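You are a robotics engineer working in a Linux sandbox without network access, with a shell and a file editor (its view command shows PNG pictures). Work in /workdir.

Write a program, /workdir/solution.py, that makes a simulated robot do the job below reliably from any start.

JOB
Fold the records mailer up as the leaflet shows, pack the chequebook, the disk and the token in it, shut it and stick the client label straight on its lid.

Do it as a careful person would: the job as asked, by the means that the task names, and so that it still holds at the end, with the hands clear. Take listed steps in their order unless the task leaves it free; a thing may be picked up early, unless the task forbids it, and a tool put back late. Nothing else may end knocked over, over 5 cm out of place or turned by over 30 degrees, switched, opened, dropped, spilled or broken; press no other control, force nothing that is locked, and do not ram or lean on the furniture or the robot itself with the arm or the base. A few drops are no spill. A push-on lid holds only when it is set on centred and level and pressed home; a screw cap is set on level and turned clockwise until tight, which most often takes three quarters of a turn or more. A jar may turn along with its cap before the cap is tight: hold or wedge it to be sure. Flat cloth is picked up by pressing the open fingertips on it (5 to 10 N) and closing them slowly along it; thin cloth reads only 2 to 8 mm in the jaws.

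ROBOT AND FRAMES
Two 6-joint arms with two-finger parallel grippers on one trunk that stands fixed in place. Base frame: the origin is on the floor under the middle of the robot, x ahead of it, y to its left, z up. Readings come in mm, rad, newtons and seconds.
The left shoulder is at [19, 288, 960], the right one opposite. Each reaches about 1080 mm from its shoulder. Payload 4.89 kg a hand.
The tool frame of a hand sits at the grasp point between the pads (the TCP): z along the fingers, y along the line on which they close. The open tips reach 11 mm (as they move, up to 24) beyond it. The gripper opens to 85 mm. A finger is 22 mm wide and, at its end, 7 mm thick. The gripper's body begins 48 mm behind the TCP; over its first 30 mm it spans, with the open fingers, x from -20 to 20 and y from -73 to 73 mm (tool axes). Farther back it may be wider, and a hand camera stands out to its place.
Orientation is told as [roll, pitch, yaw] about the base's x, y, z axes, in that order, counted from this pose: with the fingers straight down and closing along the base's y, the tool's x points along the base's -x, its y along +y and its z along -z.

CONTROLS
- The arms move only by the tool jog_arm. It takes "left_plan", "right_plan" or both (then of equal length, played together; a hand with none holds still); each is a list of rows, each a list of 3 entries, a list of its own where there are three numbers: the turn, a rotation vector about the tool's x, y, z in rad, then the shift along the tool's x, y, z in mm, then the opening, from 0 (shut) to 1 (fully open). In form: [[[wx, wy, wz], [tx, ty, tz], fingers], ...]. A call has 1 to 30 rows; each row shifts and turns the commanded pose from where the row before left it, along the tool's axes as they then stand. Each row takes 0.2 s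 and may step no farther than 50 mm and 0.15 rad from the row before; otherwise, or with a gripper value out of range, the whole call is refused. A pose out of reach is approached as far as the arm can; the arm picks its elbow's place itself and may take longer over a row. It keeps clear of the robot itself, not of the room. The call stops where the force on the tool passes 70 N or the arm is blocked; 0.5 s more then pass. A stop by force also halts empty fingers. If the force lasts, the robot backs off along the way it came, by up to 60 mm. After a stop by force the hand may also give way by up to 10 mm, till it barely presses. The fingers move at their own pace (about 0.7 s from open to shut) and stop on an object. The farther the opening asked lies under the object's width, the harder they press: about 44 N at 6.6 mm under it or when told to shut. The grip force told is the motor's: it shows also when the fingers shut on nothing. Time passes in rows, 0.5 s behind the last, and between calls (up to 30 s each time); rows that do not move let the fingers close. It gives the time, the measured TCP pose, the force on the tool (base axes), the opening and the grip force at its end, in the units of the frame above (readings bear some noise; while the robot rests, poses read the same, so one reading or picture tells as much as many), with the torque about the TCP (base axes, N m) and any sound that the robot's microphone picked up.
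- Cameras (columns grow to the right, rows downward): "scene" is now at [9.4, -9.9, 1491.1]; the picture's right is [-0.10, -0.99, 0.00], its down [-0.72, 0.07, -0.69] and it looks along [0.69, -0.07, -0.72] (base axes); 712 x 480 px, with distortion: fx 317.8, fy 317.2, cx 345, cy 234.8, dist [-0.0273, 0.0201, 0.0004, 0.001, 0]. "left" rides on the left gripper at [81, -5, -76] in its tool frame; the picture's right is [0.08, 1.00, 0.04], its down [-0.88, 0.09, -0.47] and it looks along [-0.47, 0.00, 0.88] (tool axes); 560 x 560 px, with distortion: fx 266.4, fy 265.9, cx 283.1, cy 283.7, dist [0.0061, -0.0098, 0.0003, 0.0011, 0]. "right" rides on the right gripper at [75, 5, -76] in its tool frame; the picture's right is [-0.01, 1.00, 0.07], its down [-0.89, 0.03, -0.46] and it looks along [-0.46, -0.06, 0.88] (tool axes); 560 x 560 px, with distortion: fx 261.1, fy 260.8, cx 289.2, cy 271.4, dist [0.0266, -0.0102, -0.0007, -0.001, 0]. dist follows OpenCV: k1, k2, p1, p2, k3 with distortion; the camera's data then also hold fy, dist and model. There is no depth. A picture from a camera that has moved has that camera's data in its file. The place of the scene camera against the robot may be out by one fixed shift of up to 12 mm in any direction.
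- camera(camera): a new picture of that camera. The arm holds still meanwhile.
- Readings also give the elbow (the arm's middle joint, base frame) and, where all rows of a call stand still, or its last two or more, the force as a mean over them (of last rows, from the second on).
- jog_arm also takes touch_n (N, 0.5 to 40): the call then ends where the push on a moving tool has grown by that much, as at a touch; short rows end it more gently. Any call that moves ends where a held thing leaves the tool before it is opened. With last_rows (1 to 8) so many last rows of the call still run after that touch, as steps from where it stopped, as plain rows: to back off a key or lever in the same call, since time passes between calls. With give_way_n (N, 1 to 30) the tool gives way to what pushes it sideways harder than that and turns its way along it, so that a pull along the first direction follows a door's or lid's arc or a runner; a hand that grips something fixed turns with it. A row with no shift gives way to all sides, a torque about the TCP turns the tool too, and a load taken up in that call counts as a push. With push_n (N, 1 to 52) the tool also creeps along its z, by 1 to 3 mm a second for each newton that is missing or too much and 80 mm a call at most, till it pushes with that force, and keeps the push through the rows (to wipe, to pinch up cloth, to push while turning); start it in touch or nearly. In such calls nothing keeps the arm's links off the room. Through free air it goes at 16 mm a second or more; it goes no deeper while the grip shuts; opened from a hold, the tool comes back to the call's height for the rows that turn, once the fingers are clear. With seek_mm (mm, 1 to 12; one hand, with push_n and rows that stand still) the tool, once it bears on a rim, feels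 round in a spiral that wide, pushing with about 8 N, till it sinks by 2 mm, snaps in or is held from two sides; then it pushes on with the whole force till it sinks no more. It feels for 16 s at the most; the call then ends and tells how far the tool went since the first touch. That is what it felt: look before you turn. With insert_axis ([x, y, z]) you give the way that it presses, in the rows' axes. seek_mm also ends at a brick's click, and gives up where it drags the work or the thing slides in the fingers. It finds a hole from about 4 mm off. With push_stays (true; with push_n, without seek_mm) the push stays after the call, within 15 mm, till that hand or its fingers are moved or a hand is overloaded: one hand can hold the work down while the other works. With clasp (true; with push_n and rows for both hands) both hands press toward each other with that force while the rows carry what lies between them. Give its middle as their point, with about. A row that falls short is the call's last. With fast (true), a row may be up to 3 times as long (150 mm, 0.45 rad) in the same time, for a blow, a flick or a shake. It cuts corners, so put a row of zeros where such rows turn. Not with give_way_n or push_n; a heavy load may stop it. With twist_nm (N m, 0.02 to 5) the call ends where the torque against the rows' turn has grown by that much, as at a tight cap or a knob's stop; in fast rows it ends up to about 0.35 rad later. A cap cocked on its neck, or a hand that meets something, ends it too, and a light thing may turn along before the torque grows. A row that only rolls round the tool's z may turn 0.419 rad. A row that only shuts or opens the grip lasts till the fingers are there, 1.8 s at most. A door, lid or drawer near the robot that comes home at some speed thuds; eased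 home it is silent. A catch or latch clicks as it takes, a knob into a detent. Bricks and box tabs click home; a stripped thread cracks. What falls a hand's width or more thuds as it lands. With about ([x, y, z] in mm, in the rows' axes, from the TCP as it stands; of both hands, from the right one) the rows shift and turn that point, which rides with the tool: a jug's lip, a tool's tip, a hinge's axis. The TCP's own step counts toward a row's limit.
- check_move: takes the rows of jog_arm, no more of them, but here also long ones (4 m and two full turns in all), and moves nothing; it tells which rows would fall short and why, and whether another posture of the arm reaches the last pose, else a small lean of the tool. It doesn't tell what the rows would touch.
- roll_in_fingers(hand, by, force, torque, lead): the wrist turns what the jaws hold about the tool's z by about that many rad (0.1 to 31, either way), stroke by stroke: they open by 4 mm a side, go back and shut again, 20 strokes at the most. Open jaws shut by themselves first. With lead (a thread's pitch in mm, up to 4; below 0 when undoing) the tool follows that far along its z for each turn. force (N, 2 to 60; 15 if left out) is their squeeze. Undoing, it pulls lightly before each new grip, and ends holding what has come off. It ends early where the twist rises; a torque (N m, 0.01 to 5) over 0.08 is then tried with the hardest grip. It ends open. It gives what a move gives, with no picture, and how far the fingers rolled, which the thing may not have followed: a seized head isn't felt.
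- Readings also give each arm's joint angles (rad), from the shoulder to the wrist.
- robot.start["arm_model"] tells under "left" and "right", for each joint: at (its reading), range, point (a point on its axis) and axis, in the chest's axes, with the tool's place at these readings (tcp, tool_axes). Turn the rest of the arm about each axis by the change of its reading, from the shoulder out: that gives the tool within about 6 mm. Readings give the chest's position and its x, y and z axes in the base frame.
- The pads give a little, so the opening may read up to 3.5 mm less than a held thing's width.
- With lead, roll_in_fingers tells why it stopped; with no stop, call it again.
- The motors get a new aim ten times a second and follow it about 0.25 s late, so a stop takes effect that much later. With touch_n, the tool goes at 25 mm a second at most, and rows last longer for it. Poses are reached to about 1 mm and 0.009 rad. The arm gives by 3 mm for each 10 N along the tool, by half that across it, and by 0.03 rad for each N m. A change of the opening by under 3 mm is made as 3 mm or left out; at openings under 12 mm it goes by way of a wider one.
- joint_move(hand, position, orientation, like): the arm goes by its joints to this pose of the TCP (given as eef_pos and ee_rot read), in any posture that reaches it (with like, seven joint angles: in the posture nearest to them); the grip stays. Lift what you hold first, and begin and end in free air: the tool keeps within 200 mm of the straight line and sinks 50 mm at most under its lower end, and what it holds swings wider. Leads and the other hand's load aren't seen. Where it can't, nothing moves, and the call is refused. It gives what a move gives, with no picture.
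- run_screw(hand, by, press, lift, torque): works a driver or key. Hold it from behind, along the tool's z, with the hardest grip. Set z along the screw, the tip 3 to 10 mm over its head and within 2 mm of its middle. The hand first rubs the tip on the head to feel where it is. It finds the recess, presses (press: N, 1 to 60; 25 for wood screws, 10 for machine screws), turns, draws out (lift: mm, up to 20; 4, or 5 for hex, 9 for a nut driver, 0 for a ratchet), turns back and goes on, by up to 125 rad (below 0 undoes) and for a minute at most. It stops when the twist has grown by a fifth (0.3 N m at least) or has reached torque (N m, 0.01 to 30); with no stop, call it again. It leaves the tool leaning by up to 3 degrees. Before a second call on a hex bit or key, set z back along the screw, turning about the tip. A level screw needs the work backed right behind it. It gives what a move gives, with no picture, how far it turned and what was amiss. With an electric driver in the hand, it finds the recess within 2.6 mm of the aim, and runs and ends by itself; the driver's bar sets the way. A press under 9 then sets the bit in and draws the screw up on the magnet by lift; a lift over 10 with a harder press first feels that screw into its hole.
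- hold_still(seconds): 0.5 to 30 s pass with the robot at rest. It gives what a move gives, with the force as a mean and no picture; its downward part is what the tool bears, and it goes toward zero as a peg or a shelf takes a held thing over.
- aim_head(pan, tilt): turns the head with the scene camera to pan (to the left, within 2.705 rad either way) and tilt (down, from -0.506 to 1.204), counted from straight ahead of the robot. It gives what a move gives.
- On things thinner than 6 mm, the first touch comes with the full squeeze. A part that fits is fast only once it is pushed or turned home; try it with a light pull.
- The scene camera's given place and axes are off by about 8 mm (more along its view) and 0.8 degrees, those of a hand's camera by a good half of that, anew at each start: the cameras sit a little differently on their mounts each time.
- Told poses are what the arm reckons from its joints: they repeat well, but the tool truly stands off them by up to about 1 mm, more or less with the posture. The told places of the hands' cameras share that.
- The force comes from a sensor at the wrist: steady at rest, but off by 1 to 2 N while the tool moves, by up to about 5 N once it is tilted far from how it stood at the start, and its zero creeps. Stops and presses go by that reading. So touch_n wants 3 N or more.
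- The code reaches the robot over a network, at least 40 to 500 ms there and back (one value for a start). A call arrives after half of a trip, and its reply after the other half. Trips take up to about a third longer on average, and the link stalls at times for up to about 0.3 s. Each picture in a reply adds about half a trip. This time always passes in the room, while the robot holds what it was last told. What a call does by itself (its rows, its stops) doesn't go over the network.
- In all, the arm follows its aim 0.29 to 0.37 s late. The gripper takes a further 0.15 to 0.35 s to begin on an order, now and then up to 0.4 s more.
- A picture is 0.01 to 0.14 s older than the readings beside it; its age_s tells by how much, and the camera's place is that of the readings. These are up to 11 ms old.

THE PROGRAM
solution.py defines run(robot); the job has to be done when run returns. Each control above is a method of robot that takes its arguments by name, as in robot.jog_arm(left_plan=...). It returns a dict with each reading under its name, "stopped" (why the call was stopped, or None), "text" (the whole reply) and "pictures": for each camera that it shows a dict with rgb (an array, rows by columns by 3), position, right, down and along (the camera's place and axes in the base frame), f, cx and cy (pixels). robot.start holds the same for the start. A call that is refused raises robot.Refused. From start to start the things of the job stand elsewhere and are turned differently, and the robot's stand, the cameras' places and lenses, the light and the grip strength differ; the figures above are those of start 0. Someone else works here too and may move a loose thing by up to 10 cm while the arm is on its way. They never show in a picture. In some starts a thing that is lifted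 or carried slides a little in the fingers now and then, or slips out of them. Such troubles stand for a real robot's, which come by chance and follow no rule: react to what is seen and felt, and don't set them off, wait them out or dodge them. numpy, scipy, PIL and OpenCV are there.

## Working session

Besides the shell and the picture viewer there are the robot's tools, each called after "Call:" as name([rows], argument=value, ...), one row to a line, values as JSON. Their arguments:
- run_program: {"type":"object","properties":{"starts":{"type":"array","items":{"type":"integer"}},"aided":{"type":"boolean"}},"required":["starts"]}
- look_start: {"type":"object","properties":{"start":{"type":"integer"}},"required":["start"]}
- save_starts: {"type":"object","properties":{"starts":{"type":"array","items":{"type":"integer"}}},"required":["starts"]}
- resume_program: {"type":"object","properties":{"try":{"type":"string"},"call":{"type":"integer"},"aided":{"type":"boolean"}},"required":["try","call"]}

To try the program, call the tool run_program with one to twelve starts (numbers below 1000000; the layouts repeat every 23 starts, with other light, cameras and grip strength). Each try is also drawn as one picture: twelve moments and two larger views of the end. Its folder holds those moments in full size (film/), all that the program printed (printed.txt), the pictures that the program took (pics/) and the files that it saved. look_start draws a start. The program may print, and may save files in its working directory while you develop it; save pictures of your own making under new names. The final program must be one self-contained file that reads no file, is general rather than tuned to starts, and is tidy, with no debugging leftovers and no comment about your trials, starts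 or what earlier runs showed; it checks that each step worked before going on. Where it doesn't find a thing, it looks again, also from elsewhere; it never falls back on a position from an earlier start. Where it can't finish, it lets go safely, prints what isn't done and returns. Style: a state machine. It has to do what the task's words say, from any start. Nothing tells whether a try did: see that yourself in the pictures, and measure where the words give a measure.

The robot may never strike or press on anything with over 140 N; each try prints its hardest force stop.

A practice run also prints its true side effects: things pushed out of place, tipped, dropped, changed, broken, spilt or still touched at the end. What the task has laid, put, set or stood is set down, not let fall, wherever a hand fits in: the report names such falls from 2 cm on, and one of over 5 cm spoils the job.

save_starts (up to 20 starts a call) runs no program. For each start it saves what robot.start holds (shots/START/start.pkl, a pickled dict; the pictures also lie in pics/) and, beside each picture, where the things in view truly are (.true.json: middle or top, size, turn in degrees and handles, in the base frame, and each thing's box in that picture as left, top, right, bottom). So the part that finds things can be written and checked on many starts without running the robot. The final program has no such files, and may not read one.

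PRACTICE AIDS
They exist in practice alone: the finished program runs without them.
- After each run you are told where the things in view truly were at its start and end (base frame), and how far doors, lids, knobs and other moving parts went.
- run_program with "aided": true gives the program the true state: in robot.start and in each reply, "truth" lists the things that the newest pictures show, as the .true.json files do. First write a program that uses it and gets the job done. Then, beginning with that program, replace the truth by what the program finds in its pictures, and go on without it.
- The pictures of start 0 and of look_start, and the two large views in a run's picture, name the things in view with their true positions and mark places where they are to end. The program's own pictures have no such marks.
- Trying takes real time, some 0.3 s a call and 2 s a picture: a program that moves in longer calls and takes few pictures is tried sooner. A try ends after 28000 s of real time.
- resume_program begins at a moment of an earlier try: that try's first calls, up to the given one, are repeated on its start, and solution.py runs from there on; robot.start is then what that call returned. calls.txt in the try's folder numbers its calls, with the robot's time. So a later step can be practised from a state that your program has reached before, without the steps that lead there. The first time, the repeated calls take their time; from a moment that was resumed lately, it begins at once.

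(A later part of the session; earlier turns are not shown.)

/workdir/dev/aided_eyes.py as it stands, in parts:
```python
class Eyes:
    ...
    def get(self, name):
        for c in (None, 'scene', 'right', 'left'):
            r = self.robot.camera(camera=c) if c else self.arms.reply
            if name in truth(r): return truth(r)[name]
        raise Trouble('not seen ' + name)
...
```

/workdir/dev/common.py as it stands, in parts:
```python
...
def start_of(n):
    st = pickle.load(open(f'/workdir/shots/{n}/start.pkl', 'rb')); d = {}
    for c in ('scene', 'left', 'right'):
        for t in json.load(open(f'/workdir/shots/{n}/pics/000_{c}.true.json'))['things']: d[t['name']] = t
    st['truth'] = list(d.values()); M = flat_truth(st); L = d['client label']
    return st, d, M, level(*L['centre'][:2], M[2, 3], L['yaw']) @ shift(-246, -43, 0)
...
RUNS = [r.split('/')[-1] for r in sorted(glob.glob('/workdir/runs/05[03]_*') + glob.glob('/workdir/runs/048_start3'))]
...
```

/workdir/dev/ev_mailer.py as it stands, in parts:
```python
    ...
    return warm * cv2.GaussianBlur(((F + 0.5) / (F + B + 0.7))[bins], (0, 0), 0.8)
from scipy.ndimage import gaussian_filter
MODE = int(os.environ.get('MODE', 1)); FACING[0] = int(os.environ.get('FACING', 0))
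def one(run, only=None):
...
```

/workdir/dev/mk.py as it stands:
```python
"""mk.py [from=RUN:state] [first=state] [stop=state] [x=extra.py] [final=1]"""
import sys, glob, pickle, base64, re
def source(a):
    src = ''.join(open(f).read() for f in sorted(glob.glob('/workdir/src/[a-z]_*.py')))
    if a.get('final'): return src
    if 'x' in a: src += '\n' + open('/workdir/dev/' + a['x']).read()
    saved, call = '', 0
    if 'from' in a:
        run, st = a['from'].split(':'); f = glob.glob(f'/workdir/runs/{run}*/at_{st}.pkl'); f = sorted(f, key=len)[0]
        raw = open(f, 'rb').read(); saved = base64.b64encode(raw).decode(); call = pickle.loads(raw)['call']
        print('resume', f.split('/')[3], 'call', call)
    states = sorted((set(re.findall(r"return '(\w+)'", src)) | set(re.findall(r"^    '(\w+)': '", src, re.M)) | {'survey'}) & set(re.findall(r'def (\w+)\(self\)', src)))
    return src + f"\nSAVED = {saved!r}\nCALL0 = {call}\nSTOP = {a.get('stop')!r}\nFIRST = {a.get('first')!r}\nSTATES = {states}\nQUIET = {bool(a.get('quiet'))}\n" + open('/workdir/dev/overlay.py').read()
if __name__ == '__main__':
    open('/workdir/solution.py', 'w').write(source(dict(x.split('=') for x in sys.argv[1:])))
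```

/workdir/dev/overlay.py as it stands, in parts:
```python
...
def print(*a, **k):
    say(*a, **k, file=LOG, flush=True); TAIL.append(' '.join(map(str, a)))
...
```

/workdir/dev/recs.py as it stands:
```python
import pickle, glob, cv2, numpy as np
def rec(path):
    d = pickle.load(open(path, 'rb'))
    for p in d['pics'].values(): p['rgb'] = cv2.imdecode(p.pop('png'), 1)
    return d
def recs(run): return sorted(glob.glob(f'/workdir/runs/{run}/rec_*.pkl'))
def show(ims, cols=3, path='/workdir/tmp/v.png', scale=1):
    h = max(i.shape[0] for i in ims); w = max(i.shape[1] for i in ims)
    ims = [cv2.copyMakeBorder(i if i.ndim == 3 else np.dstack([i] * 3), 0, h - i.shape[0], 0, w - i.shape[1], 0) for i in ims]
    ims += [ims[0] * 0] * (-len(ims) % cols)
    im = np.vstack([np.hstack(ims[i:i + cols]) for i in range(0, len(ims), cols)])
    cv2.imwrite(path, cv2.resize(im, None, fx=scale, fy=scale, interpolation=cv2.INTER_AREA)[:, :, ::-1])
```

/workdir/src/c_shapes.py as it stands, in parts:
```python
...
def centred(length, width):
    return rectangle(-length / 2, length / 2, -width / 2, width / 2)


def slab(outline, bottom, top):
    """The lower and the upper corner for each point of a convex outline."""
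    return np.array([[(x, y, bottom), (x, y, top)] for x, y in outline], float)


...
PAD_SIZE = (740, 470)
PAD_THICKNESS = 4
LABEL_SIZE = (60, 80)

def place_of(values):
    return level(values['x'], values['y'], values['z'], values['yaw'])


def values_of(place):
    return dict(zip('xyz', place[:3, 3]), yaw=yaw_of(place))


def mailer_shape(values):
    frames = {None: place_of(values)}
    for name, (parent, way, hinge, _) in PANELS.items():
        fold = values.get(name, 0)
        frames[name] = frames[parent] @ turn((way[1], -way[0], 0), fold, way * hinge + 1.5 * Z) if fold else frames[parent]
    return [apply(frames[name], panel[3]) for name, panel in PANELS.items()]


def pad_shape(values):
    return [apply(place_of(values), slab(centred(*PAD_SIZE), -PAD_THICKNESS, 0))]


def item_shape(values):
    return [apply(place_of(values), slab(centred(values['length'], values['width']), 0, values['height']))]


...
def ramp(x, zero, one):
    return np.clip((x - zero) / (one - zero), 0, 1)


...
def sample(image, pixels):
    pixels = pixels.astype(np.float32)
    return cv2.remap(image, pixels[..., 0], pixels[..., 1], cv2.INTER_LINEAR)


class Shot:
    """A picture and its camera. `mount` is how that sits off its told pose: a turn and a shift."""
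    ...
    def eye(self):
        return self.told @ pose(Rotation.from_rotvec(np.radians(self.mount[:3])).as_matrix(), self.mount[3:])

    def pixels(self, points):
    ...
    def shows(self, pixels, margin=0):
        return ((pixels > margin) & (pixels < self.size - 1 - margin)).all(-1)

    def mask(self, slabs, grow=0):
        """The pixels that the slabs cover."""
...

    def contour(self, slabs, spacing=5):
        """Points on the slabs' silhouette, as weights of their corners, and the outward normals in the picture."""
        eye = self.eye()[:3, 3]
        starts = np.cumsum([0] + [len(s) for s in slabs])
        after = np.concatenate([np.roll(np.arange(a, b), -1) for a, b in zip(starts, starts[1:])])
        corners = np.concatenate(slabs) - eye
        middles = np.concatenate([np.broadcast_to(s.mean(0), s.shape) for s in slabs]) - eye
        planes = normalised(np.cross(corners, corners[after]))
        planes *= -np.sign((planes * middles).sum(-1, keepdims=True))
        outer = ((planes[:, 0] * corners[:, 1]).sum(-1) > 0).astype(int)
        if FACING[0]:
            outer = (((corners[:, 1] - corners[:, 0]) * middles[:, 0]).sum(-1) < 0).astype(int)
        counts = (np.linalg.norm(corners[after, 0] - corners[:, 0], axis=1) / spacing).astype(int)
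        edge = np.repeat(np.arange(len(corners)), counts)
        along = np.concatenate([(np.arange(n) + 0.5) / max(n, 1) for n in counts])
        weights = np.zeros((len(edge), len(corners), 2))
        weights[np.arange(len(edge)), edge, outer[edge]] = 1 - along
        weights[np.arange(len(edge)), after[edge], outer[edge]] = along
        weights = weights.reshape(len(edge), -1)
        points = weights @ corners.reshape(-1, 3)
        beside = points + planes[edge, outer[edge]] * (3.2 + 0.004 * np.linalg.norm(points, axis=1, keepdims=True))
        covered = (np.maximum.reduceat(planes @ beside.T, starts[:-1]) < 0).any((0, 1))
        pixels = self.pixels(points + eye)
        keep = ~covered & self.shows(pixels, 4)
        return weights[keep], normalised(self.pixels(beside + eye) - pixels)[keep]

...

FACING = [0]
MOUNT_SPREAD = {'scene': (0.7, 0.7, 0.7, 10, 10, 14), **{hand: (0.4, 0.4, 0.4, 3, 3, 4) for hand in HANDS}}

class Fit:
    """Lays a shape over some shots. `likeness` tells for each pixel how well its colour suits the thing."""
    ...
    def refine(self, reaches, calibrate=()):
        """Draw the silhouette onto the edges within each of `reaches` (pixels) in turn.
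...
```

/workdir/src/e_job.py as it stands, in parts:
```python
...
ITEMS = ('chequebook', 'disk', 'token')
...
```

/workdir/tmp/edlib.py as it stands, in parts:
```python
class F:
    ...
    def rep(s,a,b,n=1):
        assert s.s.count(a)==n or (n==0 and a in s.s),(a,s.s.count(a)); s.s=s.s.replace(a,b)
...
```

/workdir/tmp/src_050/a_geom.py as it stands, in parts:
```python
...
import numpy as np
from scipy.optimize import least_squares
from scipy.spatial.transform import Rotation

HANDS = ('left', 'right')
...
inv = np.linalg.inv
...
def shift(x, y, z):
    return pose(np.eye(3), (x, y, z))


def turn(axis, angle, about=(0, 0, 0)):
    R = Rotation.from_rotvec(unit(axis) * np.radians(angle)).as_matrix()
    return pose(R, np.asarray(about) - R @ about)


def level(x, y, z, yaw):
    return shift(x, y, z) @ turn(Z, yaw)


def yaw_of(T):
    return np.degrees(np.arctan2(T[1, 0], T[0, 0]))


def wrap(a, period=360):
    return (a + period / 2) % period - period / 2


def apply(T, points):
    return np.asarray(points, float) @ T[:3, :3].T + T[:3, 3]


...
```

View /workdir/tmp/v.png

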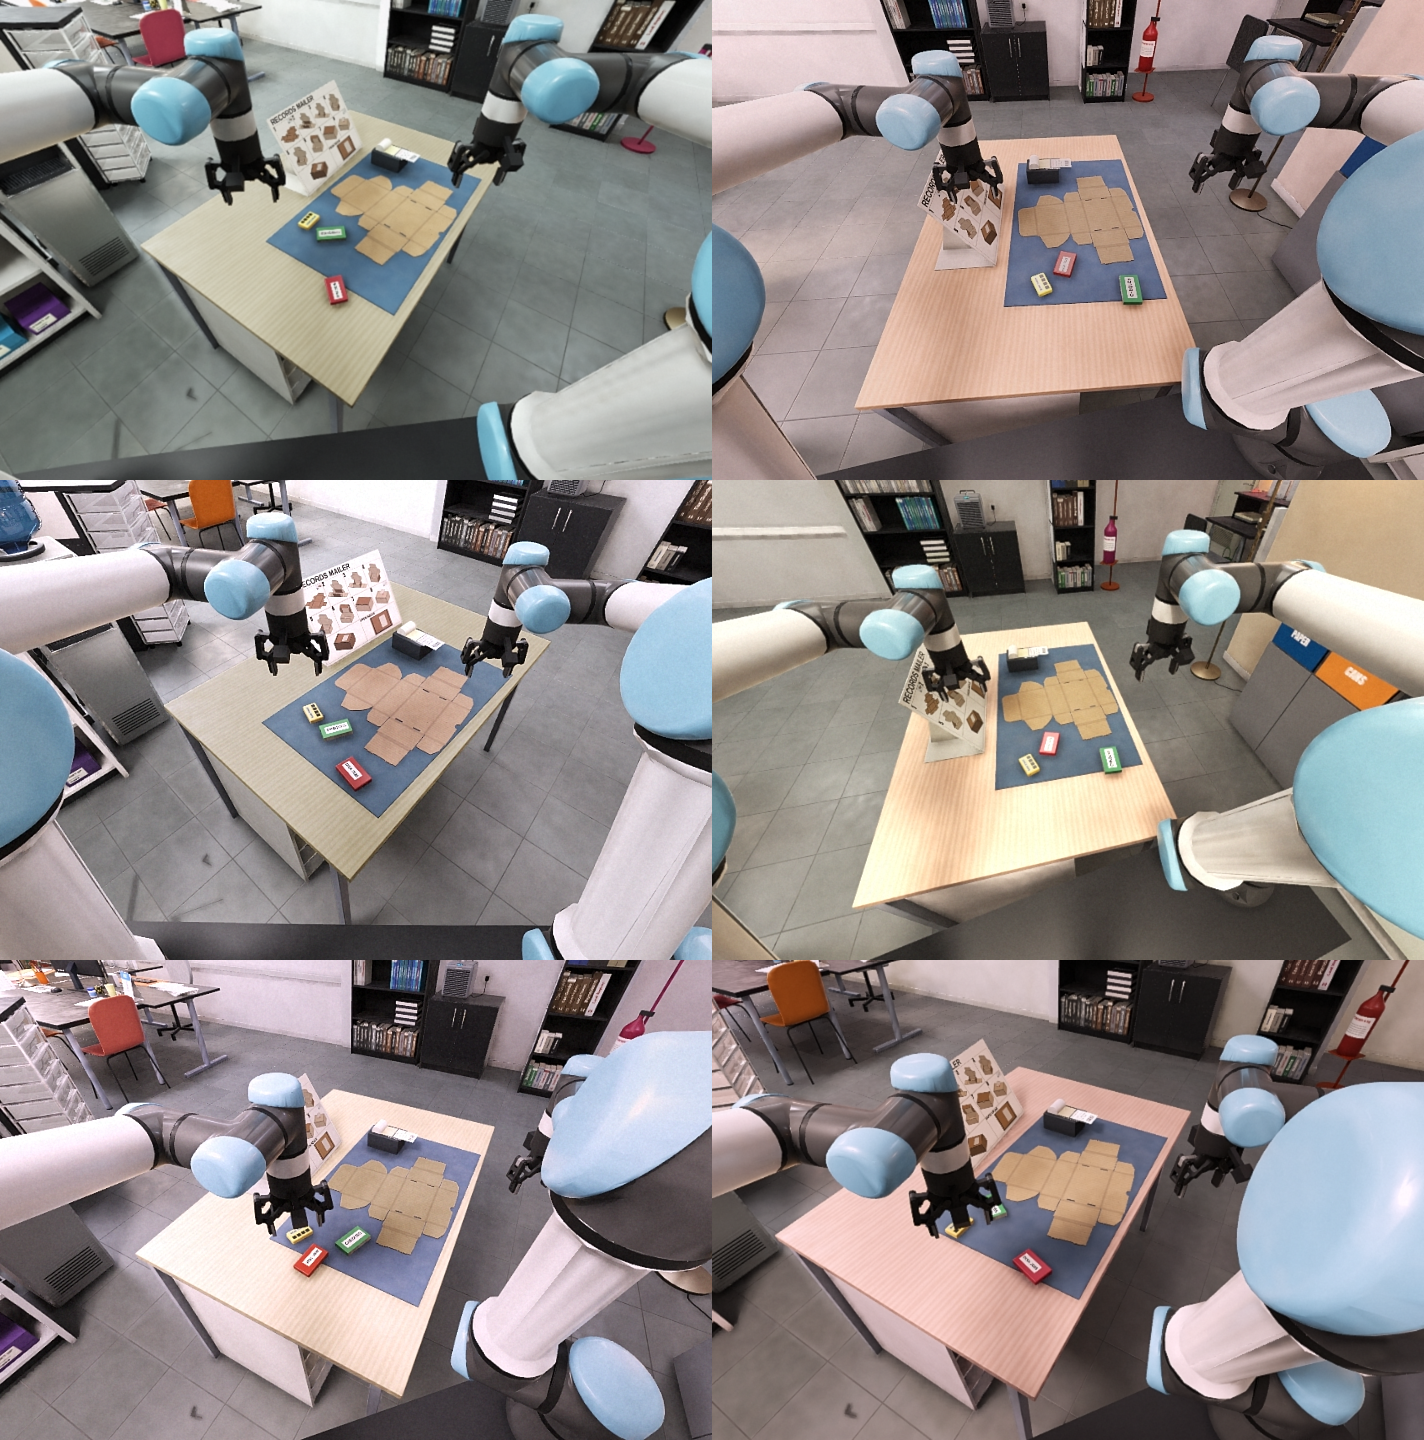

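```bash
cd /workdir && cp -r src tmp/src_053 && cat > tmp/ed.py <<'E'
from edlib import F
with F('src/a_geom.py') as f:
    f.rep("from scipy.optimize import least_squares\n", "from scipy.ndimage import gaussian_filter\n")
with F('src/e_job.py') as f:
    f.rep("PAD_THICKNESS = 4\n", "")
with F('src/c_shapes.py') as f:
    f.rep('''    def contour(self, slabs, spacing=5):''', '''    def from_above(self, image, plane, size, cell):
        """The image as it falls on a patch round the plane's origin, with y along its rows' count."""
        x, y = np.meshgrid(*(np.arange(-n, n + 1) * cell for n in np.floor_divide(size, 2 * cell)))
        return sample(image.astype(np.float32), self.pixels(apply(plane, np.dstack([x, y, 0 * x]))))

    def search(self, score, slabs, plane, size, cell, yaws, rim):
        """The best contrast in `score` between the slabs' outline and a rim round it, and its place on the plane."""
        view, found = self.from_above(score, plane, size, cell), []
        half = int((np.linalg.norm(np.concatenate(slabs), axis=-1).max() + rim) / cell) + 1
        for yaw in yaws:
            inside = np.zeros((2 * half + 1,) * 2, np.uint8)
            for corners in slabs:
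                outline = apply(turn(Z, yaw), corners[:, 0])[:, :2] / cell + half
                cv2.fillConvexPoly(inside, np.round(8 * outline).astype(np.int32), 1, shift=3)
            around = (cv2.distanceTransform(1 - inside, cv2.DIST_L2, 3) <= rim / cell) - inside
            contrast = cv2.filter2D(view, -1, inside / inside.sum() - around / around.sum(), borderType=cv2.BORDER_REPLICATE)
            _, best, _, at = cv2.minMaxLoc(contrast)
            found.append((best, *(at - np.floor_divide(view.shape[::-1], 2)) * cell, yaw))
        best, x, y, yaw = max(found)
        return best, plane @ level(x, y, 0, yaw)

    def contour(self, slabs, spacing=5):''')
    f.rep('''        outer = ((planes[:, 0] * corners[:, 1]).sum(-1) > 0).astype(int)
        if FACING[0]:
            outer = (((corners[:, 1] - corners[:, 0]) * middles[:, 0]).sum(-1) < 0).astype(int)
''', '''        rise = corners[:, 1] - corners[:, 0]
        thin = np.linalg.norm(rise, axis=1) < 5
        outer = np.where(thin, (rise * middles[:, 0]).sum(-1) < 0, (planes[:, 0] * corners[:, 1]).sum(-1) > 0).astype(int)
''')
    f.rep("FACING = [0]\n", "")
with F('dev/ev_mailer.py') as f:
    f.rep("; FACING[0] = int(os.environ.get('FACING', 0))", "")
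E
PYTHONPATH=tmp python3 tmp/ed.py; cat > tmp/t.py <<'E'
exec(open('/workdir/dev/common.py').read())
def one(n):
    st,d,M,pad=start_of(n); t=time.time()
    s=Shot('scene',st['pictures']['scene'],np.zeros(6))
    w=s.tint.sum(-1); w=np.clip(w-np.median(w),-.5,.5)
    c,B=s.search(w,mailer_shape(values_of(np.eye(4))),shift(800,0,740),(1400,1800),8,range(0,360,6),30)
    sl=mailer_shape(values_of(B))
    a=np.median(s.tint[s.mask(sl,-2)],0); b=np.median(s.tint[s.mask(sl,8)&~s.mask(sl,3)],0)
    warm=lambda s:(s.tint-b)@(a-b)/((a-b)@(a-b))
    f=Fit(mailer_shape,values_of(B),dict(x=50,y=50,z=30,yaw=10),[s],lambda s:ramp(warm(s),.3,.85)); v=f.refine((8,6,4,3,3))
    blue=np.maximum(ramp(warm(s),.45,.15),s.mask(mailer_shape(v),2))
    c2,P=s.search(blue,pad_shape(values_of(np.eye(4))),shift(v['x'],v['y'],v['z']),(1400,1400),10,range(-90,90,3),30)
    g=Fit(lambda v:item_shape(dict(v,height=-4)),dict(values_of(P),length=740,width=470),dict(x=50,y=50,yaw=10,length=20,width=20),[s],lambda s:blue); p=g.refine((8,6,4,3,3))
    e=inv(M)@place_of(v); e2=inv(pad)@shift(*(M[:3,3]-place_of(v)[:3,3]))@place_of(p)
    return [c,f.match,*e[:3,3],yaw_of(e),c2,g.match,*e2[:2,3],yaw_of(e2),p['length'],p['width'],time.time()-t]
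A=np.array(Pool(2).map(one,range(63)))
for f in (np.min,np.mean,np.std,np.max): print(f(A,0))
print(A[:23,8:13].round(0).T)
E
python3 tmp/t.py
```

```text
[  0.43   0.85 -22.46 -18.54 -22.58  -0.93   0.77   0.69  -4.55  -6.82  -0.9  726.39 461.96   0.25]
[  0.55   0.95  -4.38  -0.4    2.03  -0.01   0.83   0.8   -1.29  -4.07   0.13 735.86 466.62   0.26]
[ 0.06  0.04  9.78 10.57 10.69  0.45  0.02  0.05  1.42  1.51  0.5   4.49  2.08  0.01]
[  0.72   0.99  21.66  34.9   25.84   1.29   0.86   0.9    1.66  -0.97   1.63 747.68 472.68   0.28]
[[ -4.  -0.  -2.   0.   0.  -2.  -2.  -2.  -3.  -2.  -2.  -1.  -2.  -2.   0.  -1.  -4.  -2.  -2.  -1.   0.  -0.  -2.]
 [ -1.  -6.  -5.  -7.  -7.  -4.  -5.  -3.  -2.  -2.  -3.  -4.  -4.  -4.  -5.  -5.  -6.  -3.  -3.  -1.  -5.  -5.  -2.]
 [ -0.  -1.   1.   1.   1.  -0.   0.   1.  -0.   1.  -0.   0.   1.  -0.   0.   0.   2.   0.   0.  -0.   0.   1.   0.]
 [729. 735. 735. 742. 743. 731. 736. 739. 732. 738. 731. 741. 732. 728. 742. 736. 732. 736. 730. 737. 740. 739. 736.]
 [468. 469. 468. 465. 463. 467. 466. 466. 468. 468. 468. 465. 469. 470. 465. 467. 469. 467. 468. 467. 465. 465. 467.]]
```

```bash
cd /workdir && cat > tmp/t.py <<'E'
exec(open('/workdir/dev/common.py').read())
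def near_edge(s,pad):
    found=[]
    for yaw in range(-10,11,2):
        strip=pad@level(-370,0,-4,yaw)@shift(-200,0,0)
        view=s.from_above(np.dstack([s.light,s.tint]),strip,(330,400),5)[:,::-1]
        step=np.linalg.norm(np.median(view[:,3:]-view[:,:-3],0)*(1,3,3),axis=-1)
        found.append((step.max(),yaw,step))
    m,yaw,step=max(found,key=lambda f:f[0])
    i=np.argmax(step>0.5*m); 
    return m,yaw,-370-35-5*(i+1.5),-370-35-5*(step.argmax()+1.5),step[:max(1,i-4)].max()
R=[]
for n in range(63):
    st,d,M,pad=start_of(n)
    s=Shot('scene',st['pictures']['scene'],np.zeros(6))
    R.append(near_edge(s,pad))
for k in range(23): print(k,' | '.join('%.2f %d %d %d %.2f'%R[n] for n in range(k,63,23)))
E
python3 tmp/t.py
```

```text
0 0.58 -10 -692 -697 0.04 | 0.58 -10 -687 -687 0.03 | 0.45 0 -612 -692 0.01
1 0.61 0 -627 -707 0.02 | 0.70 0 -627 -722 0.07 | 0.68 2 -602 -697 0.02
2 0.79 -10 -662 -667 0.05 | 0.68 -2 -587 -657 0.02 | 0.71 -10 -662 -667 0.03
3 0.69 -2 -557 -637 0.01 | 0.55 -10 -632 -637 0.07 | 0.75 -2 -577 -652 0.02
4 0.71 -10 -662 -667 0.03 | 0.71 2 -587 -677 0.02 | 0.71 -10 -687 -687 0.04
5 0.55 0 -602 -677 0.03 | 0.63 -2 -597 -672 0.05 | 0.65 0 -572 -577 0.02
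6 0.79 0 -602 -692 0.03 | 0.61 0 -607 -692 0.04 | 0.64 0 -592 -677 0.04
7 1.09 4 -587 -592 0.01 | 1.23 0 -587 -592 0.02 | 1.05 2 -572 -577 0.01
8 0.73 -2 -612 -677 0.02 | 0.74 -2 -667 -667 0.32 | 3.67 10 -727 -727 0.09
9 0.70 -10 -647 -647 0.08 | 0.65 -10 -622 -627 0.03 | 0.66 -8 -647 -652 0.15
10 0.60 0 -627 -712 0.03 | 0.53 -10 -707 -712 0.03 | 0.60 0 -632 -712 0.01
11 0.51 0 -572 -657 0.01 | 0.68 -2 -617 -672 0.02 | 0.65 -2 -617 -672 0.02
12 0.98 -10 -592 -597 0.05 | 0.98 -10 -582 -587 0.05 | 1.01 -8 -592 -592 0.05
13 0.58 0 -592 -687 0.02 | 0.72 2 -592 -607 0.02 | 0.64 2 -582 -677 0.02
14 0.74 -10 -642 -647 0.04 | 0.96 -10 -657 -657 0.06 | 1.00 -10 -642 -642 0.05
15 0.72 2 -627 -647 0.02 | 0.53 2 -632 -727 0.02 | 0.53 4 -627 -722 0.01
16 0.92 -10 -707 -707 0.05 | 0.76 -10 -692 -697 0.04 | 0.67 -10 -702 -707 0.04
17 0.61 0 -597 -612 0.01 | 0.50 0 -592 -607 0.01
18 0.85 -10 -657 -662 0.04 | 0.89 -10 -657 -657 0.04
19 0.99 -10 -662 -662 0.06 | 0.87 -10 -647 -647 0.04
20 0.84 -10 -677 -677 0.04 | 0.80 -10 -672 -677 0.05
21 1.25 2 -582 -597 0.04 | 0.65 2 -582 -682 0.02
22 4.38 -6 -727 -727 0.46 | 4.36 -4 -687 -692 0.69
```

```bash
cd /workdir && cat > tmp/t.py <<'E'
exec(open('/workdir/dev/common.py').read())
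def near_edge(s,pad):
    view=s.from_above(np.dstack([s.light,s.tint]),pad@level(-570,0,-4,180),(330,400),5)
    step=np.linalg.norm(np.median(view[:,3:]-view[:,:-3],0)*(1,3,3),axis=-1)
    i=np.argmax(step>0.12); 
    return -370-35-5*(i+2.5),step[:max(1,i-2)].max(),step[i:i+4].max()
R=[]
for n in range(63):
    st,d,M,pad=start_of(n)
    s=Shot('scene',st['pictures']['scene'],np.zeros(6))
    R.append(near_edge(s,pad))
for k in range(23): print(k,' | '.join('%d %.2f %.2f'%R[n] for n in range(k,63,23)))
E
python3 tmp/t.py
```

```text
0 -622 0.01 0.42 | -612 0.01 0.31 | -617 0.01 0.36
1 -617 0.02 0.43 | -632 0.07 0.56 | -597 0.02 0.60
2 -592 0.04 0.73 | -587 0.02 0.62 | -597 0.01 0.43
3 -562 0.01 0.42 | -572 0.04 0.42 | -577 0.02 0.39
4 -592 0.02 0.39 | -592 0.02 0.53 | -607 0.02 0.43
5 -597 0.03 0.42 | -592 0.04 0.37 | -567 0.02 0.65
6 -607 0.03 0.66 | -612 0.04 0.47 | -592 0.04 0.47
7 -582 0.02 0.88 | -587 0.02 1.23 | -572 0.02 0.85
8 -602 0.02 0.33 | -587 0.01 0.32 | -592 0.01 0.36
9 -577 0.02 0.54 | -562 0.01 0.36 | -592 0.04 0.49
10 -632 0.03 0.49 | -642 0.02 0.37 | -637 0.01 0.39
11 -577 0.01 0.39 | -602 0.02 0.40 | -602 0.02 0.34
12 -532 0.02 0.39 | -527 0.02 0.41 | -537 0.03 0.30
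13 -597 0.02 0.41 | -597 0.02 0.46 | -582 0.02 0.41
14 -582 0.02 0.34 | -597 0.02 0.40 | -587 0.03 0.31
15 -632 0.02 0.42 | -637 0.02 0.31 | -627 0.01 0.44
16 -637 0.02 0.52 | -627 0.03 0.34 | -642 0.02 0.30
17 -602 0.01 0.61 | -597 0.01 0.50
18 -582 0.02 0.43 | -582 0.01 0.35
19 -607 0.03 0.43 | -592 0.02 0.29
20 -622 0.02 0.27 | -622 0.02 0.26
21 -582 0.04 0.74 | -587 0.02 0.42
22 -592 0.01 1.21 | -587 0.02 1.09
```

```bash
cd /workdir && cat > tmp/t.py <<'E'
exec(open('/workdir/dev/common.py').read())
for n in range(23):
    st,d,M,pad=start_of(n)
    W=pad@level(-245,-30,0,np.clip(-80-yaw_of(pad),-60,-45)); L=np.array([60,420]);Rr=np.array([60,-420])
    f=lambda p,b:int(np.linalg.norm(np.array(p)[:2]-b))
    lf=[v for k,v in d.items() if 'leaf' in k or 'guide' in k or 'instr' in k]
    print(n,'pad',pad[:2,3].round(),round(yaw_of(pad)),'W',f(W[:3,3],L),f(W[:3,3],Rr),'items',[f(d[k]['centre'],L) for k in ITEMS if k in d],'left area',f(apply(pad,(-450,380,0)),L),'mid',f(apply(pad,(-500,0,0)),L),f(apply(pad,(-500,0,0)),Rr),[apply(inv(pad),v['centre']).round() for v in lf])
print(list(d))
E
python3 tmp/t.py
```

```text
0 pad [ 864. -247.] -40 W 799 671 items [819, 651, 843] left area 708 mid 544 649 []
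1 pad [ 852. -409.] -48 W 901 630 items [936, 753, 915] left area 810 mid 647 596 []
2 pad [ 863. -220.] -40 W 781 683 items [803, 744, 726] left area 704 mid 526 669 []
3 pad [ 867. -216.] -42 W 781 696 items [670, 871, 729] left area 729 mid 530 692 []
4 pad [ 798. -431.] -52 W 879 586 items [804, 745, 881] left area 803 mid 627 575 []
5 pad [ 817. -405.] -50 W 873 604 items [787, 725, 922] left area 794 mid 620 589 []
6 pad [ 870. -256.] -39 W 810 669 items [728, 684, 825] left area 705 mid 554 637 []
7 pad [ 812. -193.] -8 W 791 555 items [806, 751, 647] left area 399 mid 601 392 [array([-12., 370., 129.])]
8 pad [ 808. -382.] -48 W 851 596 items [900, 753, 811] left area 760 mid 597 582 []
9 pad [ 848. -154.] -38 W 729 697 items [758, 626, 643] left area 667 mid 475 695 []
10 pad [ 869. -308.] -41 W 844 654 items [877, 801, 767] left area 733 mid 588 616 []
11 pad [ 817. -374.] -49 W 850 611 items [885, 750, 792] left area 776 mid 597 603 []
12 pad [839. -98.] -42 W 689 740 items [704, 608, 736] left area 702 mid 447 772 []
13 pad [ 836. -320.] -42 W 829 622 items [763, 811, 750] left area 713 mid 573 593 []
14 pad [ 866. -207.] -43 W 774 704 items [682, 824, 801] left area 737 mid 524 707 []
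15 pad [ 857. -380.] -45 W 884 631 items [844, 757, 862] left area 777 mid 629 592 []
16 pad [ 868. -356.] -49 W 873 665 items [902, 741, 852] left area 821 mid 623 652 []
17 pad [ 849. -246.] -40 W 788 658 items [820, 696, 748] left area 693 mid 532 640 []
18 pad [ 838. -295.] -47 W 810 653 items [837, 691, 750] left area 759 mid 559 656 []
19 pad [ 867. -303.] -50 W 836 688 items [927, 733, 791] left area 819 mid 592 696 []
20 pad [ 831. -366.] -50 W 854 630 items [928, 732, 814] left area 797 mid 603 626 []
21 pad [ 794. -403.] -45 W 861 564 items [840, 722, 791] left area 723 mid 604 530 []
22 pad [ 831. -183.] -4 W 808 570 items [727, 650, 711] left area 397 mid 629 384 [array([ -9., 374., 129.])]
['records mailer', 'chequebook', 'records mailer inside', 'disk', 'token', 'client label', 'records mailer left inner wall', 'records mailer left front ear', 'records mailer left wall top', 'records mailer left lid wing', 'records mailer left outer wall', 'mailer leaflet', 'records mailer tuck flap', 'records mailer left back ear', 'records mailer front wall', 'records mailer lid']
```

```bash
cd /workdir && cat > tmp/t.py <<'E'
exec(open('/workdir/dev/common.py').read())
ims=[]
for run in RUNS[::2]:
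    v0, mounts, ref = pickle.load(open(f'/workdir/tmp/cal1_{run}.pkl', 'rb')); row={}
    for f in recs(run):
        r=pickle.load(open(f,'rb'))
        if r['tag'] not in ITEMS or r['tag'] not in r['truth']: continue
        r=rec(f); t=r['truth'][r['tag']]
        h=min(HANDS,key=lambda h:np.linalg.norm(r['poses'][h][:3,3]-t['centre']))
        if np.linalg.norm(r['poses'][h][:3,3]-t['centre'])<60:
            row[(r['where'][-1],r['tag'])]=cv2.resize(r['pics'][h]['rgb'][130:430,135:435],(200,200),interpolation=cv2.INTER_AREA)
    row=list(row.values()); ims+=row+[row[0]*0]*(6-len(row))
show(ims,6,scale=.85)
E
python3 tmp/t.py
```

```text
(no output)
```

View /workdir/tmp/v.png

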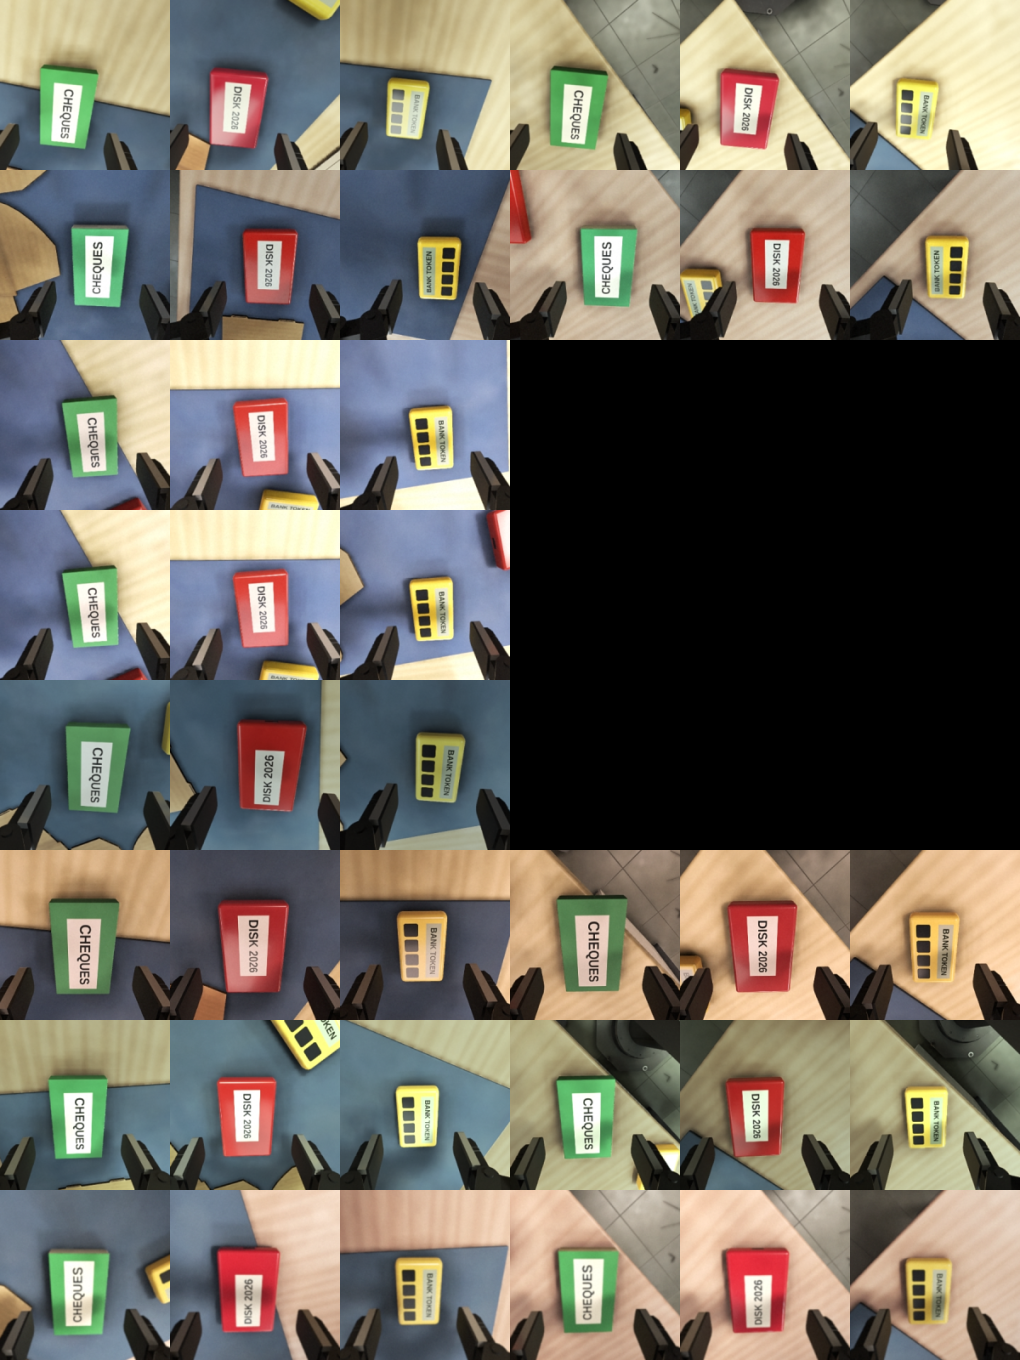

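```bash
cd /workdir && cat > tmp/t.py <<'E'
exec(open('/workdir/dev/common.py').read())
SIZES={'chequebook':(91,53,15),'disk':(86,53,16),'token':(70,42,16)}
def hue(s,name,a,b):
    r,y=np.moveaxis(s.tint-(a+b)/2+(0.015,0.05),-1,0)
    return {'chequebook':ramp(np.minimum(-r,y+.05),.05,.4),'disk':ramp(r-abs(y),.12,.6),'token':ramp(y-abs(r),.2,.6)}[name]
def refs(s,M,pad):
    sl=mailer_shape(values_of(M)); return np.median(s.tint[s.mask(sl,-3)],0),np.median(s.tint[s.mask(pad_shape(values_of(pad)),-3)&~s.mask(sl,3)],0)
def test(s,a,b,pad,d,tag):
    out=[]
    for name in ITEMS:
        if name not in d: continue
        sl=[slab(centred(*SIZES[name][:2]),0,1)]; sc=hue(s,name,a,b)
        c,T=s.search(sc,sl,pad@shift(-200,50,12),(900,700),5,range(0,180,15),15)
        e=np.linalg.norm(T[:2,3]-d[name]['centre'][:2]); ey=wrap(yaw_of(T)-d[name]['yaw'],180)
        sc[s.mask([apply(T,slab(centred(130,100),0,1))])]=0
        c2,_=s.search(sc,sl,pad@shift(-200,50,12),(900,700),5,range(0,180,15),15)
        out.append((name,tag,c,c2,e,ey))
    return out
def one(n):
    st,d,M,pad=start_of(n); s=Shot('scene',st['pictures']['scene'],np.zeros(6))
    d={t['name']:t for t in json.load(open(f'/workdir/shots/{n}/pics/000_scene.true.json'))['things']}
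    return test(s,*refs(s,M,pad),pad,d,n)
def two(run):
    st,d,M,pad=start_of(int(run.split('start')[1])); out=[]
    v0, mounts, ref = pickle.load(open(f'/workdir/tmp/cal1_{run}.pkl', 'rb'))
    for f in recs(run):
        r=pickle.load(open(f,'rb'))
        if r['tag']=='mailer' and r['where'][-1] in('fetch_blank','pack'):
            r=rec(f); out+=test(Shot('scene',r['pics']['scene'],mounts['scene']),*ref['scene'],pad,r['truth'],f[14:])
    return out
for R in (sum(Pool(2).map(one,range(63)),[]),sum(Pool(2).map(two,RUNS),[])):
  for name in ITEMS:
    r=[x for x in R if x[0]==name]; A=np.array([x[2:] for x in r])
    print(name,len(r),'true',np.percentile(A[:,0],[0,5,25,50]),'false',np.percentile(A[:,1],[50,95,100]),'err',np.percentile(A[:,2],[50,95,100]),np.percentile(abs(A[:,3]),[50,95,100]))
    print('   ',[(x[1],round(x[2],2),round(x[4])) for x in sorted(r,key=lambda x:x[2])[:5]])
E
python3 tmp/t.py
```

```text
chequebook 63 true [0.2  0.27 0.31 0.37] false [0.   0.   0.04] err [12.01 24.88 37.6 ] [ 5.   9.9 12. ]
    [(57, 0.2, 11), (0, 0.24, 6), (23, 0.26, 10), (61, 0.27, 6), (59, 0.27, 3)]
disk 63 true [0.2  0.25 0.45 0.53] false [0.   0.01 0.07] err [12.13 26.82 33.01] [ 4.  8. 19.]
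    [(11, 0.2, 9), (34, 0.22, 16), (5, 0.22, 14), (7, 0.25, 10), (30, 0.26, 6)]
token 63 true [0.04 0.07 0.2  0.32] false [0.   0.1  0.18] err [15.13 30.44 43.16] [ 6.  18.2 68. ]
    [(30, 0.04, 28), (12, 0.06, 21), (60, 0.07, 8), (25, 0.07, 7), (53, 0.08, 10)]
chequebook 26 true [0.   0.01 0.34 0.38] false [0.   0.04 0.05] err [  5.1  239.69 247.93] [ 0.  82.5 90. ]
    [('053_start53/rec_059.pkl', 0.0, 49), ('053_start22/rec_059.pkl', 0.01, 213), ('050_start22/rec_061.pkl', 0.01, 215), ('053_start35/rec_058.pkl', 0.03, 248), ('053_start35/rec_262.pkl', 0.03, 248)]
disk 26 true [0.11 0.22 0.54 0.58] false [0.   0.02 0.02] err [ 3.04 10.18 43.19] [ 0. 60. 89.]
    [('050_start22/rec_061.pkl', 0.11, 43), ('050_start5/rec_057.pkl', 0.17, 1), ('053_start22/rec_059.pkl', 0.38, 2), ('053_start53/rec_059.pkl', 0.43, 11), ('053_start60/rec_265.pkl', 0.51, 2)]
token 26 true [0.05 0.1  0.14 0.21] false [0.01 0.1  0.14] err [  7.88 133.27 173.93] [15.   86.25 90.  ]
    [('053_start4/rec_266.pkl', 0.05, 6), ('053_start23/rec_257.pkl', 0.09, 5), ('053_start57/rec_057.pkl', 0.1, 10), ('053_start4/rec_059.pkl', 0.1, 17), ('053_start49/rec_058.pkl', 0.11, 9)]
```

```bash
cd /workdir && sed -n '1,/^def test/p' tmp/t.py | head -n -1 > tmp/it0.py && cat > tmp/t2.py <<'E'
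exec(open('/workdir/tmp/it0.py').read())
ims=[];sc=[]
def add(s,a,b,pad,tag,d):
    P=pad@shift(-350,0,12)
    ims.append(s.from_above(s.rgb,P,(600,600),2.4).astype(np.uint8)); sc.append((s.from_above(hue(s,'token',a,b),P,(600,600),2.4)*500).clip(0,255).astype(np.uint8))
    t=d['token']; m=s.mask([apply(level(*t['centre'],t['yaw']),slab(centred(90,60),0,8))]); T=(s.tint-(a+b)/2+(0.015,0.05))[m]; k=np.argsort(T[:,1]-abs(T[:,0]))[-60:]
    dm=s.mask([apply(pad@shift(-450,100,0),slab(centred(90,100),0,1))])
    print(tag,a,b,'tok',T[k].mean(0),s.rgb[m][k].mean(0).round(),'desk',np.median((s.tint-(a+b)/2+(0.015,0.05))[dm],0),np.median(s.rgb[dm],0).round())
for n in (30,12,60):
    st,d,M,pad=start_of(n); s=Shot('scene',st['pictures']['scene'],np.zeros(6)); add(s,*refs(s,M,pad),pad,n,d)
for f in ('053_start4/rec_266.pkl','053_start23/rec_257.pkl'):
    run=f.split('/')[0]; st,d,M,pad=start_of(int(run.split('start')[1])); v0, mounts, ref = pickle.load(open(f'/workdir/tmp/cal1_{run}.pkl', 'rb')); r=rec('/workdir/runs/'+f)
    add(Shot('scene',r['pics']['scene'],mounts['scene']),*ref['scene'],pad,f,r['truth'])
show(ims+sc,5)
E
python3 tmp/t2.py
```

```text
30 [0.17 0.32] [-0.12 -0.09] tok [0.1  0.38] [208. 186. 118.] desk [-0.    0.08] [254. 253. 218.]
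12 [0.19 0.11] [-0.13 -0.16] tok [0.11 0.4 ] [181. 162. 117.] desk [0.04 0.16] [207. 195. 178.]
60 [0.08 0.26] [-0.19 -0.18] tok [0.1 0.4] [167. 160. 106.] desk [0.07 0.05] [254. 254. 244.]
053_start4/rec_266.pkl [0.11 0.17] [-0.14 -0.2 ] tok [0.15 0.47] [183. 161. 104.] desk [0.19 0.14] [194. 163. 149.]
053_start23/rec_257.pkl [0.13 0.24] [-0.09 -0.13] tok [0.09 0.53] [239. 218. 126.] desk [0.15 0.11] [214. 183. 162.]
```

View /workdir/tmp/v.png

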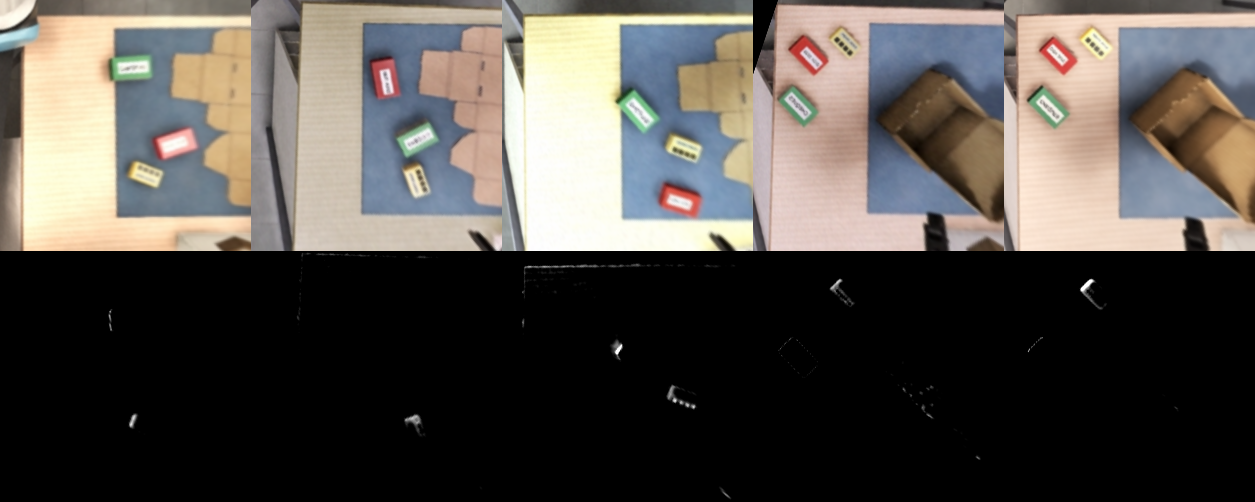

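```bash
cd /workdir && cat > tmp/t2.py <<'E'
exec(open('/workdir/tmp/it0.py').read())
def variants(s,a,b):
    r,y=np.moveaxis(s.tint-(a+b)/2+(0.015,0.05),-1,0)
    other=cv2.dilate(np.maximum(ramp(np.minimum(-r,y+.05),.05,.2),ramp(r-abs(y),.2,.35)),np.ones((5,5)))
    k=np.ones((15,15),np.uint8) if s.camera!='scene' else np.ones((9,9),np.uint8)
    keys=ramp(cv2.morphologyEx(s.light,cv2.MORPH_BLACKHAT,k),.15,.5)
    yl=ramp(y-abs(r),.1,.4)*(1-other)
    busy=ramp(cv2.morphologyEx(s.light,cv2.MORPH_GRADIENT,k),.15,.4)
    yb=yl*busy
    y2=ramp(y-abs(r-.05),.15,.45)*(1-other)
    return [yl,yb,cv2.morphologyEx(yl,cv2.MORPH_CLOSE,k),yl*cv2.dilate(keys,k),np.maximum(yl,keys*cv2.dilate(yl,k)),np.maximum(y2,keys*cv2.dilate(y2,k)),cv2.morphologyEx(y2,cv2.MORPH_CLOSE,k)]
def test(s,a,b,pad,d,tag):
    if 'token' not in d: return []
    t=d['token']; sl=[slab(centred(70,42),0,1)]; out=[]
    if not s.shows(s.pixels(np.array(t['centre'])),25): return []
    P=pad@shift(*apply(inv(pad),t['centre'])[:2],12)
    for sc in variants(s,a,b):
        sc=sc.astype(np.float32)
        c,T=s.search(sc,sl,P,(180,180),5,range(0,180,15),15)
        e=np.linalg.norm(T[:2,3]-t['centre'][:2])
        m=s.mask([apply(T,slab(centred(95,70),-10,1))]); sc[m]=np.median(sc[s.mask([apply(T,slab(centred(115,90),-10,1))])&~m])
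        c2,_=s.search(sc,sl,pad@shift(-350,0,12),(600,640),5,range(0,180,15),15)
        out.append((c,c2,e,abs(wrap(yaw_of(T)-t['yaw'],180))))
    return [(tag,out)]
def one(n):
    st,d,M,pad=start_of(n); s=Shot('scene',st['pictures']['scene'],np.zeros(6))
    return test(s,*refs(s,M,pad),pad,d,n)
def two(run,cams=('scene',)):
    st,d,M,pad=start_of(int(run.split('start')[1])); out=[]
    v0, mounts, ref = pickle.load(open(f'/workdir/tmp/cal1_{run}.pkl', 'rb'))
    for f in recs(run):
        r=pickle.load(open(f,'rb'))
        if r['tag']=='mailer' and r['where'][-1] in('fetch_blank','pack') and 'scene' in cams or r['tag']=='token' and 'scene' not in cams:
            r=rec(f)
            for c in cams:
                if c=='hand': c='left' if '35' in run else 'right'
                out+=test(Shot(c,r['pics'][c],mounts[c]),*ref[c],pad,r['truth'],f[14:])
    return out
def three(run): return two(run,('hand',))
for R in (sum(Pool(2).map(one,range(63)),[]),sum(Pool(2).map(two,RUNS),[]),sum(Pool(2).map(three,RUNS),[])):
    A=np.array([x[1] for x in R]); print(len(R))
    for k in range(A.shape[1]):
        q=A[:,k,0]/(A[:,k,1]+1e-3)
        print(k,'true',np.percentile(A[:,k,0],[0,5,50]),'false',np.percentile(A[:,k,1],[50,95,100]),'ratio',np.sort(q)[:4],R[q.argmin()][0],'yaw',np.percentile(A[:,k,3],[50,95,100]))
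E
python3 tmp/t2.py
```

```text
63
0 true [0.15 0.32 0.64] false [0.09 0.26 0.41] ratio [1.61 1.78 1.83 1.91] 60 yaw [ 5.   9.9 19. ]
1 true [0.15 0.32 0.64] false [0.06 0.21 0.41] ratio [1.86 1.99 2.15 2.35] 21 yaw [ 5.   9.9 19. ]
2 true [0.19 0.39 0.7 ] false [0.11 0.29 0.42] ratio [1.68 1.86 1.93 2.05] 21 yaw [ 5. 10. 19.]
3 true [0.12 0.23 0.62] false [0.05 0.14 0.31] ratio [2.15 2.16 2.7  2.84] 5 yaw [ 6.  12.8 19. ]
4 true [0.21 0.32 0.53] false [0.12 0.3  0.41] ratio [0.99 1.49 1.77 1.93] 60 yaw [ 7.  18.7 65. ]
5 true [0.21 0.3  0.52] false [0.12 0.31 0.41] ratio [0.97 1.51 1.74 1.99] 60 yaw [ 7.  24.5 80. ]
6 true [0.17 0.3  0.69] false [0.11 0.29 0.42] ratio [1.61 1.75 1.87 2.13] 12 yaw [ 6.  10.9 19. ]
26
0 true [0.26 0.26 0.44] false [0.08 0.24 0.29] ratio [1.18 1.26 1.33 1.54] 053_start60/rec_265.pkl yaw [ 0.5 75.  76. ]
1 true [0.23 0.26 0.43] false [0.06 0.23 0.28] ratio [1.15 1.24 1.81 2.39] 053_start60/rec_265.pkl yaw [ 0.5 75.  76. ]
2 true [0.29 0.31 0.49] false [0.09 0.28 0.29] ratio [1.23 1.27 1.32 1.43] 053_start60/rec_265.pkl yaw [ 0. 75. 75.]
3 true [0.21 0.24 0.42] false [0.04 0.2  0.24] ratio [1.06 1.49 1.88 2.53] 053_start60/rec_265.pkl yaw [ 0. 75. 75.]
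4 true [0.25 0.33 0.47] false [0.12 0.29 0.29] ratio [0.89 1.15 1.33 1.33] 053_start60/rec_265.pkl yaw [ 0.   86.25 90.  ]
5 true [0.25 0.27 0.45] false [0.12 0.28 0.32] ratio [0.89 1.03 1.24 1.33] 053_start60/rec_265.pkl yaw [ 0.   86.25 90.  ]
6 true [0.29 0.29 0.49] false [0.09 0.28 0.31] ratio [1.23 1.23 1.32 1.54] 053_start60/rec_265.pkl yaw [ 0. 75. 75.]
30
0 true [0.24 0.25 0.49] false [0.06 0.23 0.27] ratio [1.25 1.88 1.92 1.96] 050_start5/rec_328.pkl yaw [ 1.  9. 24.]
1 true [0.21 0.23 0.46] false [0.03 0.12 0.17] ratio [3.19 3.4  3.99 4.48] 053_start60/rec_306.pkl yaw [ 1.  9. 24.]
2 true [0.28 0.29 0.56] false [0.09 0.26 0.31] ratio [1.39 1.73 1.75 1.75] 050_start5/rec_328.pkl yaw [ 1.  9. 24.]
3 true [0.09 0.1  0.3 ] false [0.02 0.08 0.12] ratio [3.53 3.83 3.93 5.06] 050_start5/rec_048.pkl yaw [ 1.  11.2 24. ]
4 true [0.28 0.3  0.56] false [0.06 0.23 0.3 ] ratio [1.61 2.01 2.15 2.15] 050_start5/rec_328.pkl yaw [1. 9. 9.]
5 true [0.27 0.29 0.52] false [0.06 0.18 0.29] ratio [1.68 1.84 2.15 2.22] 050_start5/rec_328.pkl yaw [1. 9. 9.]
6 true [0.27 0.29 0.51] false [0.08 0.22 0.27] ratio [1.51 1.57 1.73 1.73] 053_start49/rec_049.pkl yaw [ 1.  9. 24.]
```

```bash
cd /workdir && cat > tmp/t.py <<'E'
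exec(open('/workdir/dev/common.py').read())
rows={'labelview':[],'held':[],'final':[],'sc':[]}
for run in RUNS:
    v0, mounts, ref = pickle.load(open(f'/workdir/tmp/cal1_{run}.pkl', 'rb'))
    for f in recs(run):
        r=pickle.load(open(f,'rb'))
        if r['tag'] not in rows: continue
        r=rec(f); t=r['truth']['client label']; c='left' if r['tag']=='held' else 'right'
        s=Shot(c,r['pics'][c],mounts[c]); p=s.pixels(np.array(t['centre']))
        rows[r['tag']].append(cv2.getRectSubPix(r['pics'][c]['rgb'],(270,270),tuple(p)))
        if r['tag']=='labelview':
            s=Shot('scene',r['pics']['scene'],mounts['scene']); rows['sc'].append(s.from_above(s.rgb,level(*t['centre'],t['yaw']),(400,400),1.5).astype(np.uint8))
        if run=='053_start4': print(r['tag'],{k:v for k,v in t.items() if k!='box'})
show(sum(rows.values(),[]),5)
E
python3 tmp/t.py
```

```text
labelview {'name': 'client label', 'centre': [983.0, -598.0, 800.0], 'size': [60.0, 80.0, 0.0], 'yaw': -51.0, 'tilt': 0, 'foot_top_z': [799.0, 801.0]}
held {'name': 'client label', 'centre': [630.0, -273.0, 833.0], 'size': [60.0, 80.0, 0.0], 'yaw': -95.0, 'tilt': 33, 'foot_top_z': [811.0, 854.0]}
final {'name': 'client label', 'centre': [624.0, -272.0, 799.0], 'size': [60.0, 80.0, 0.0], 'yaw': -96.0, 'tilt': 2, 'foot_top_z': [798.0, 801.0]}
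```

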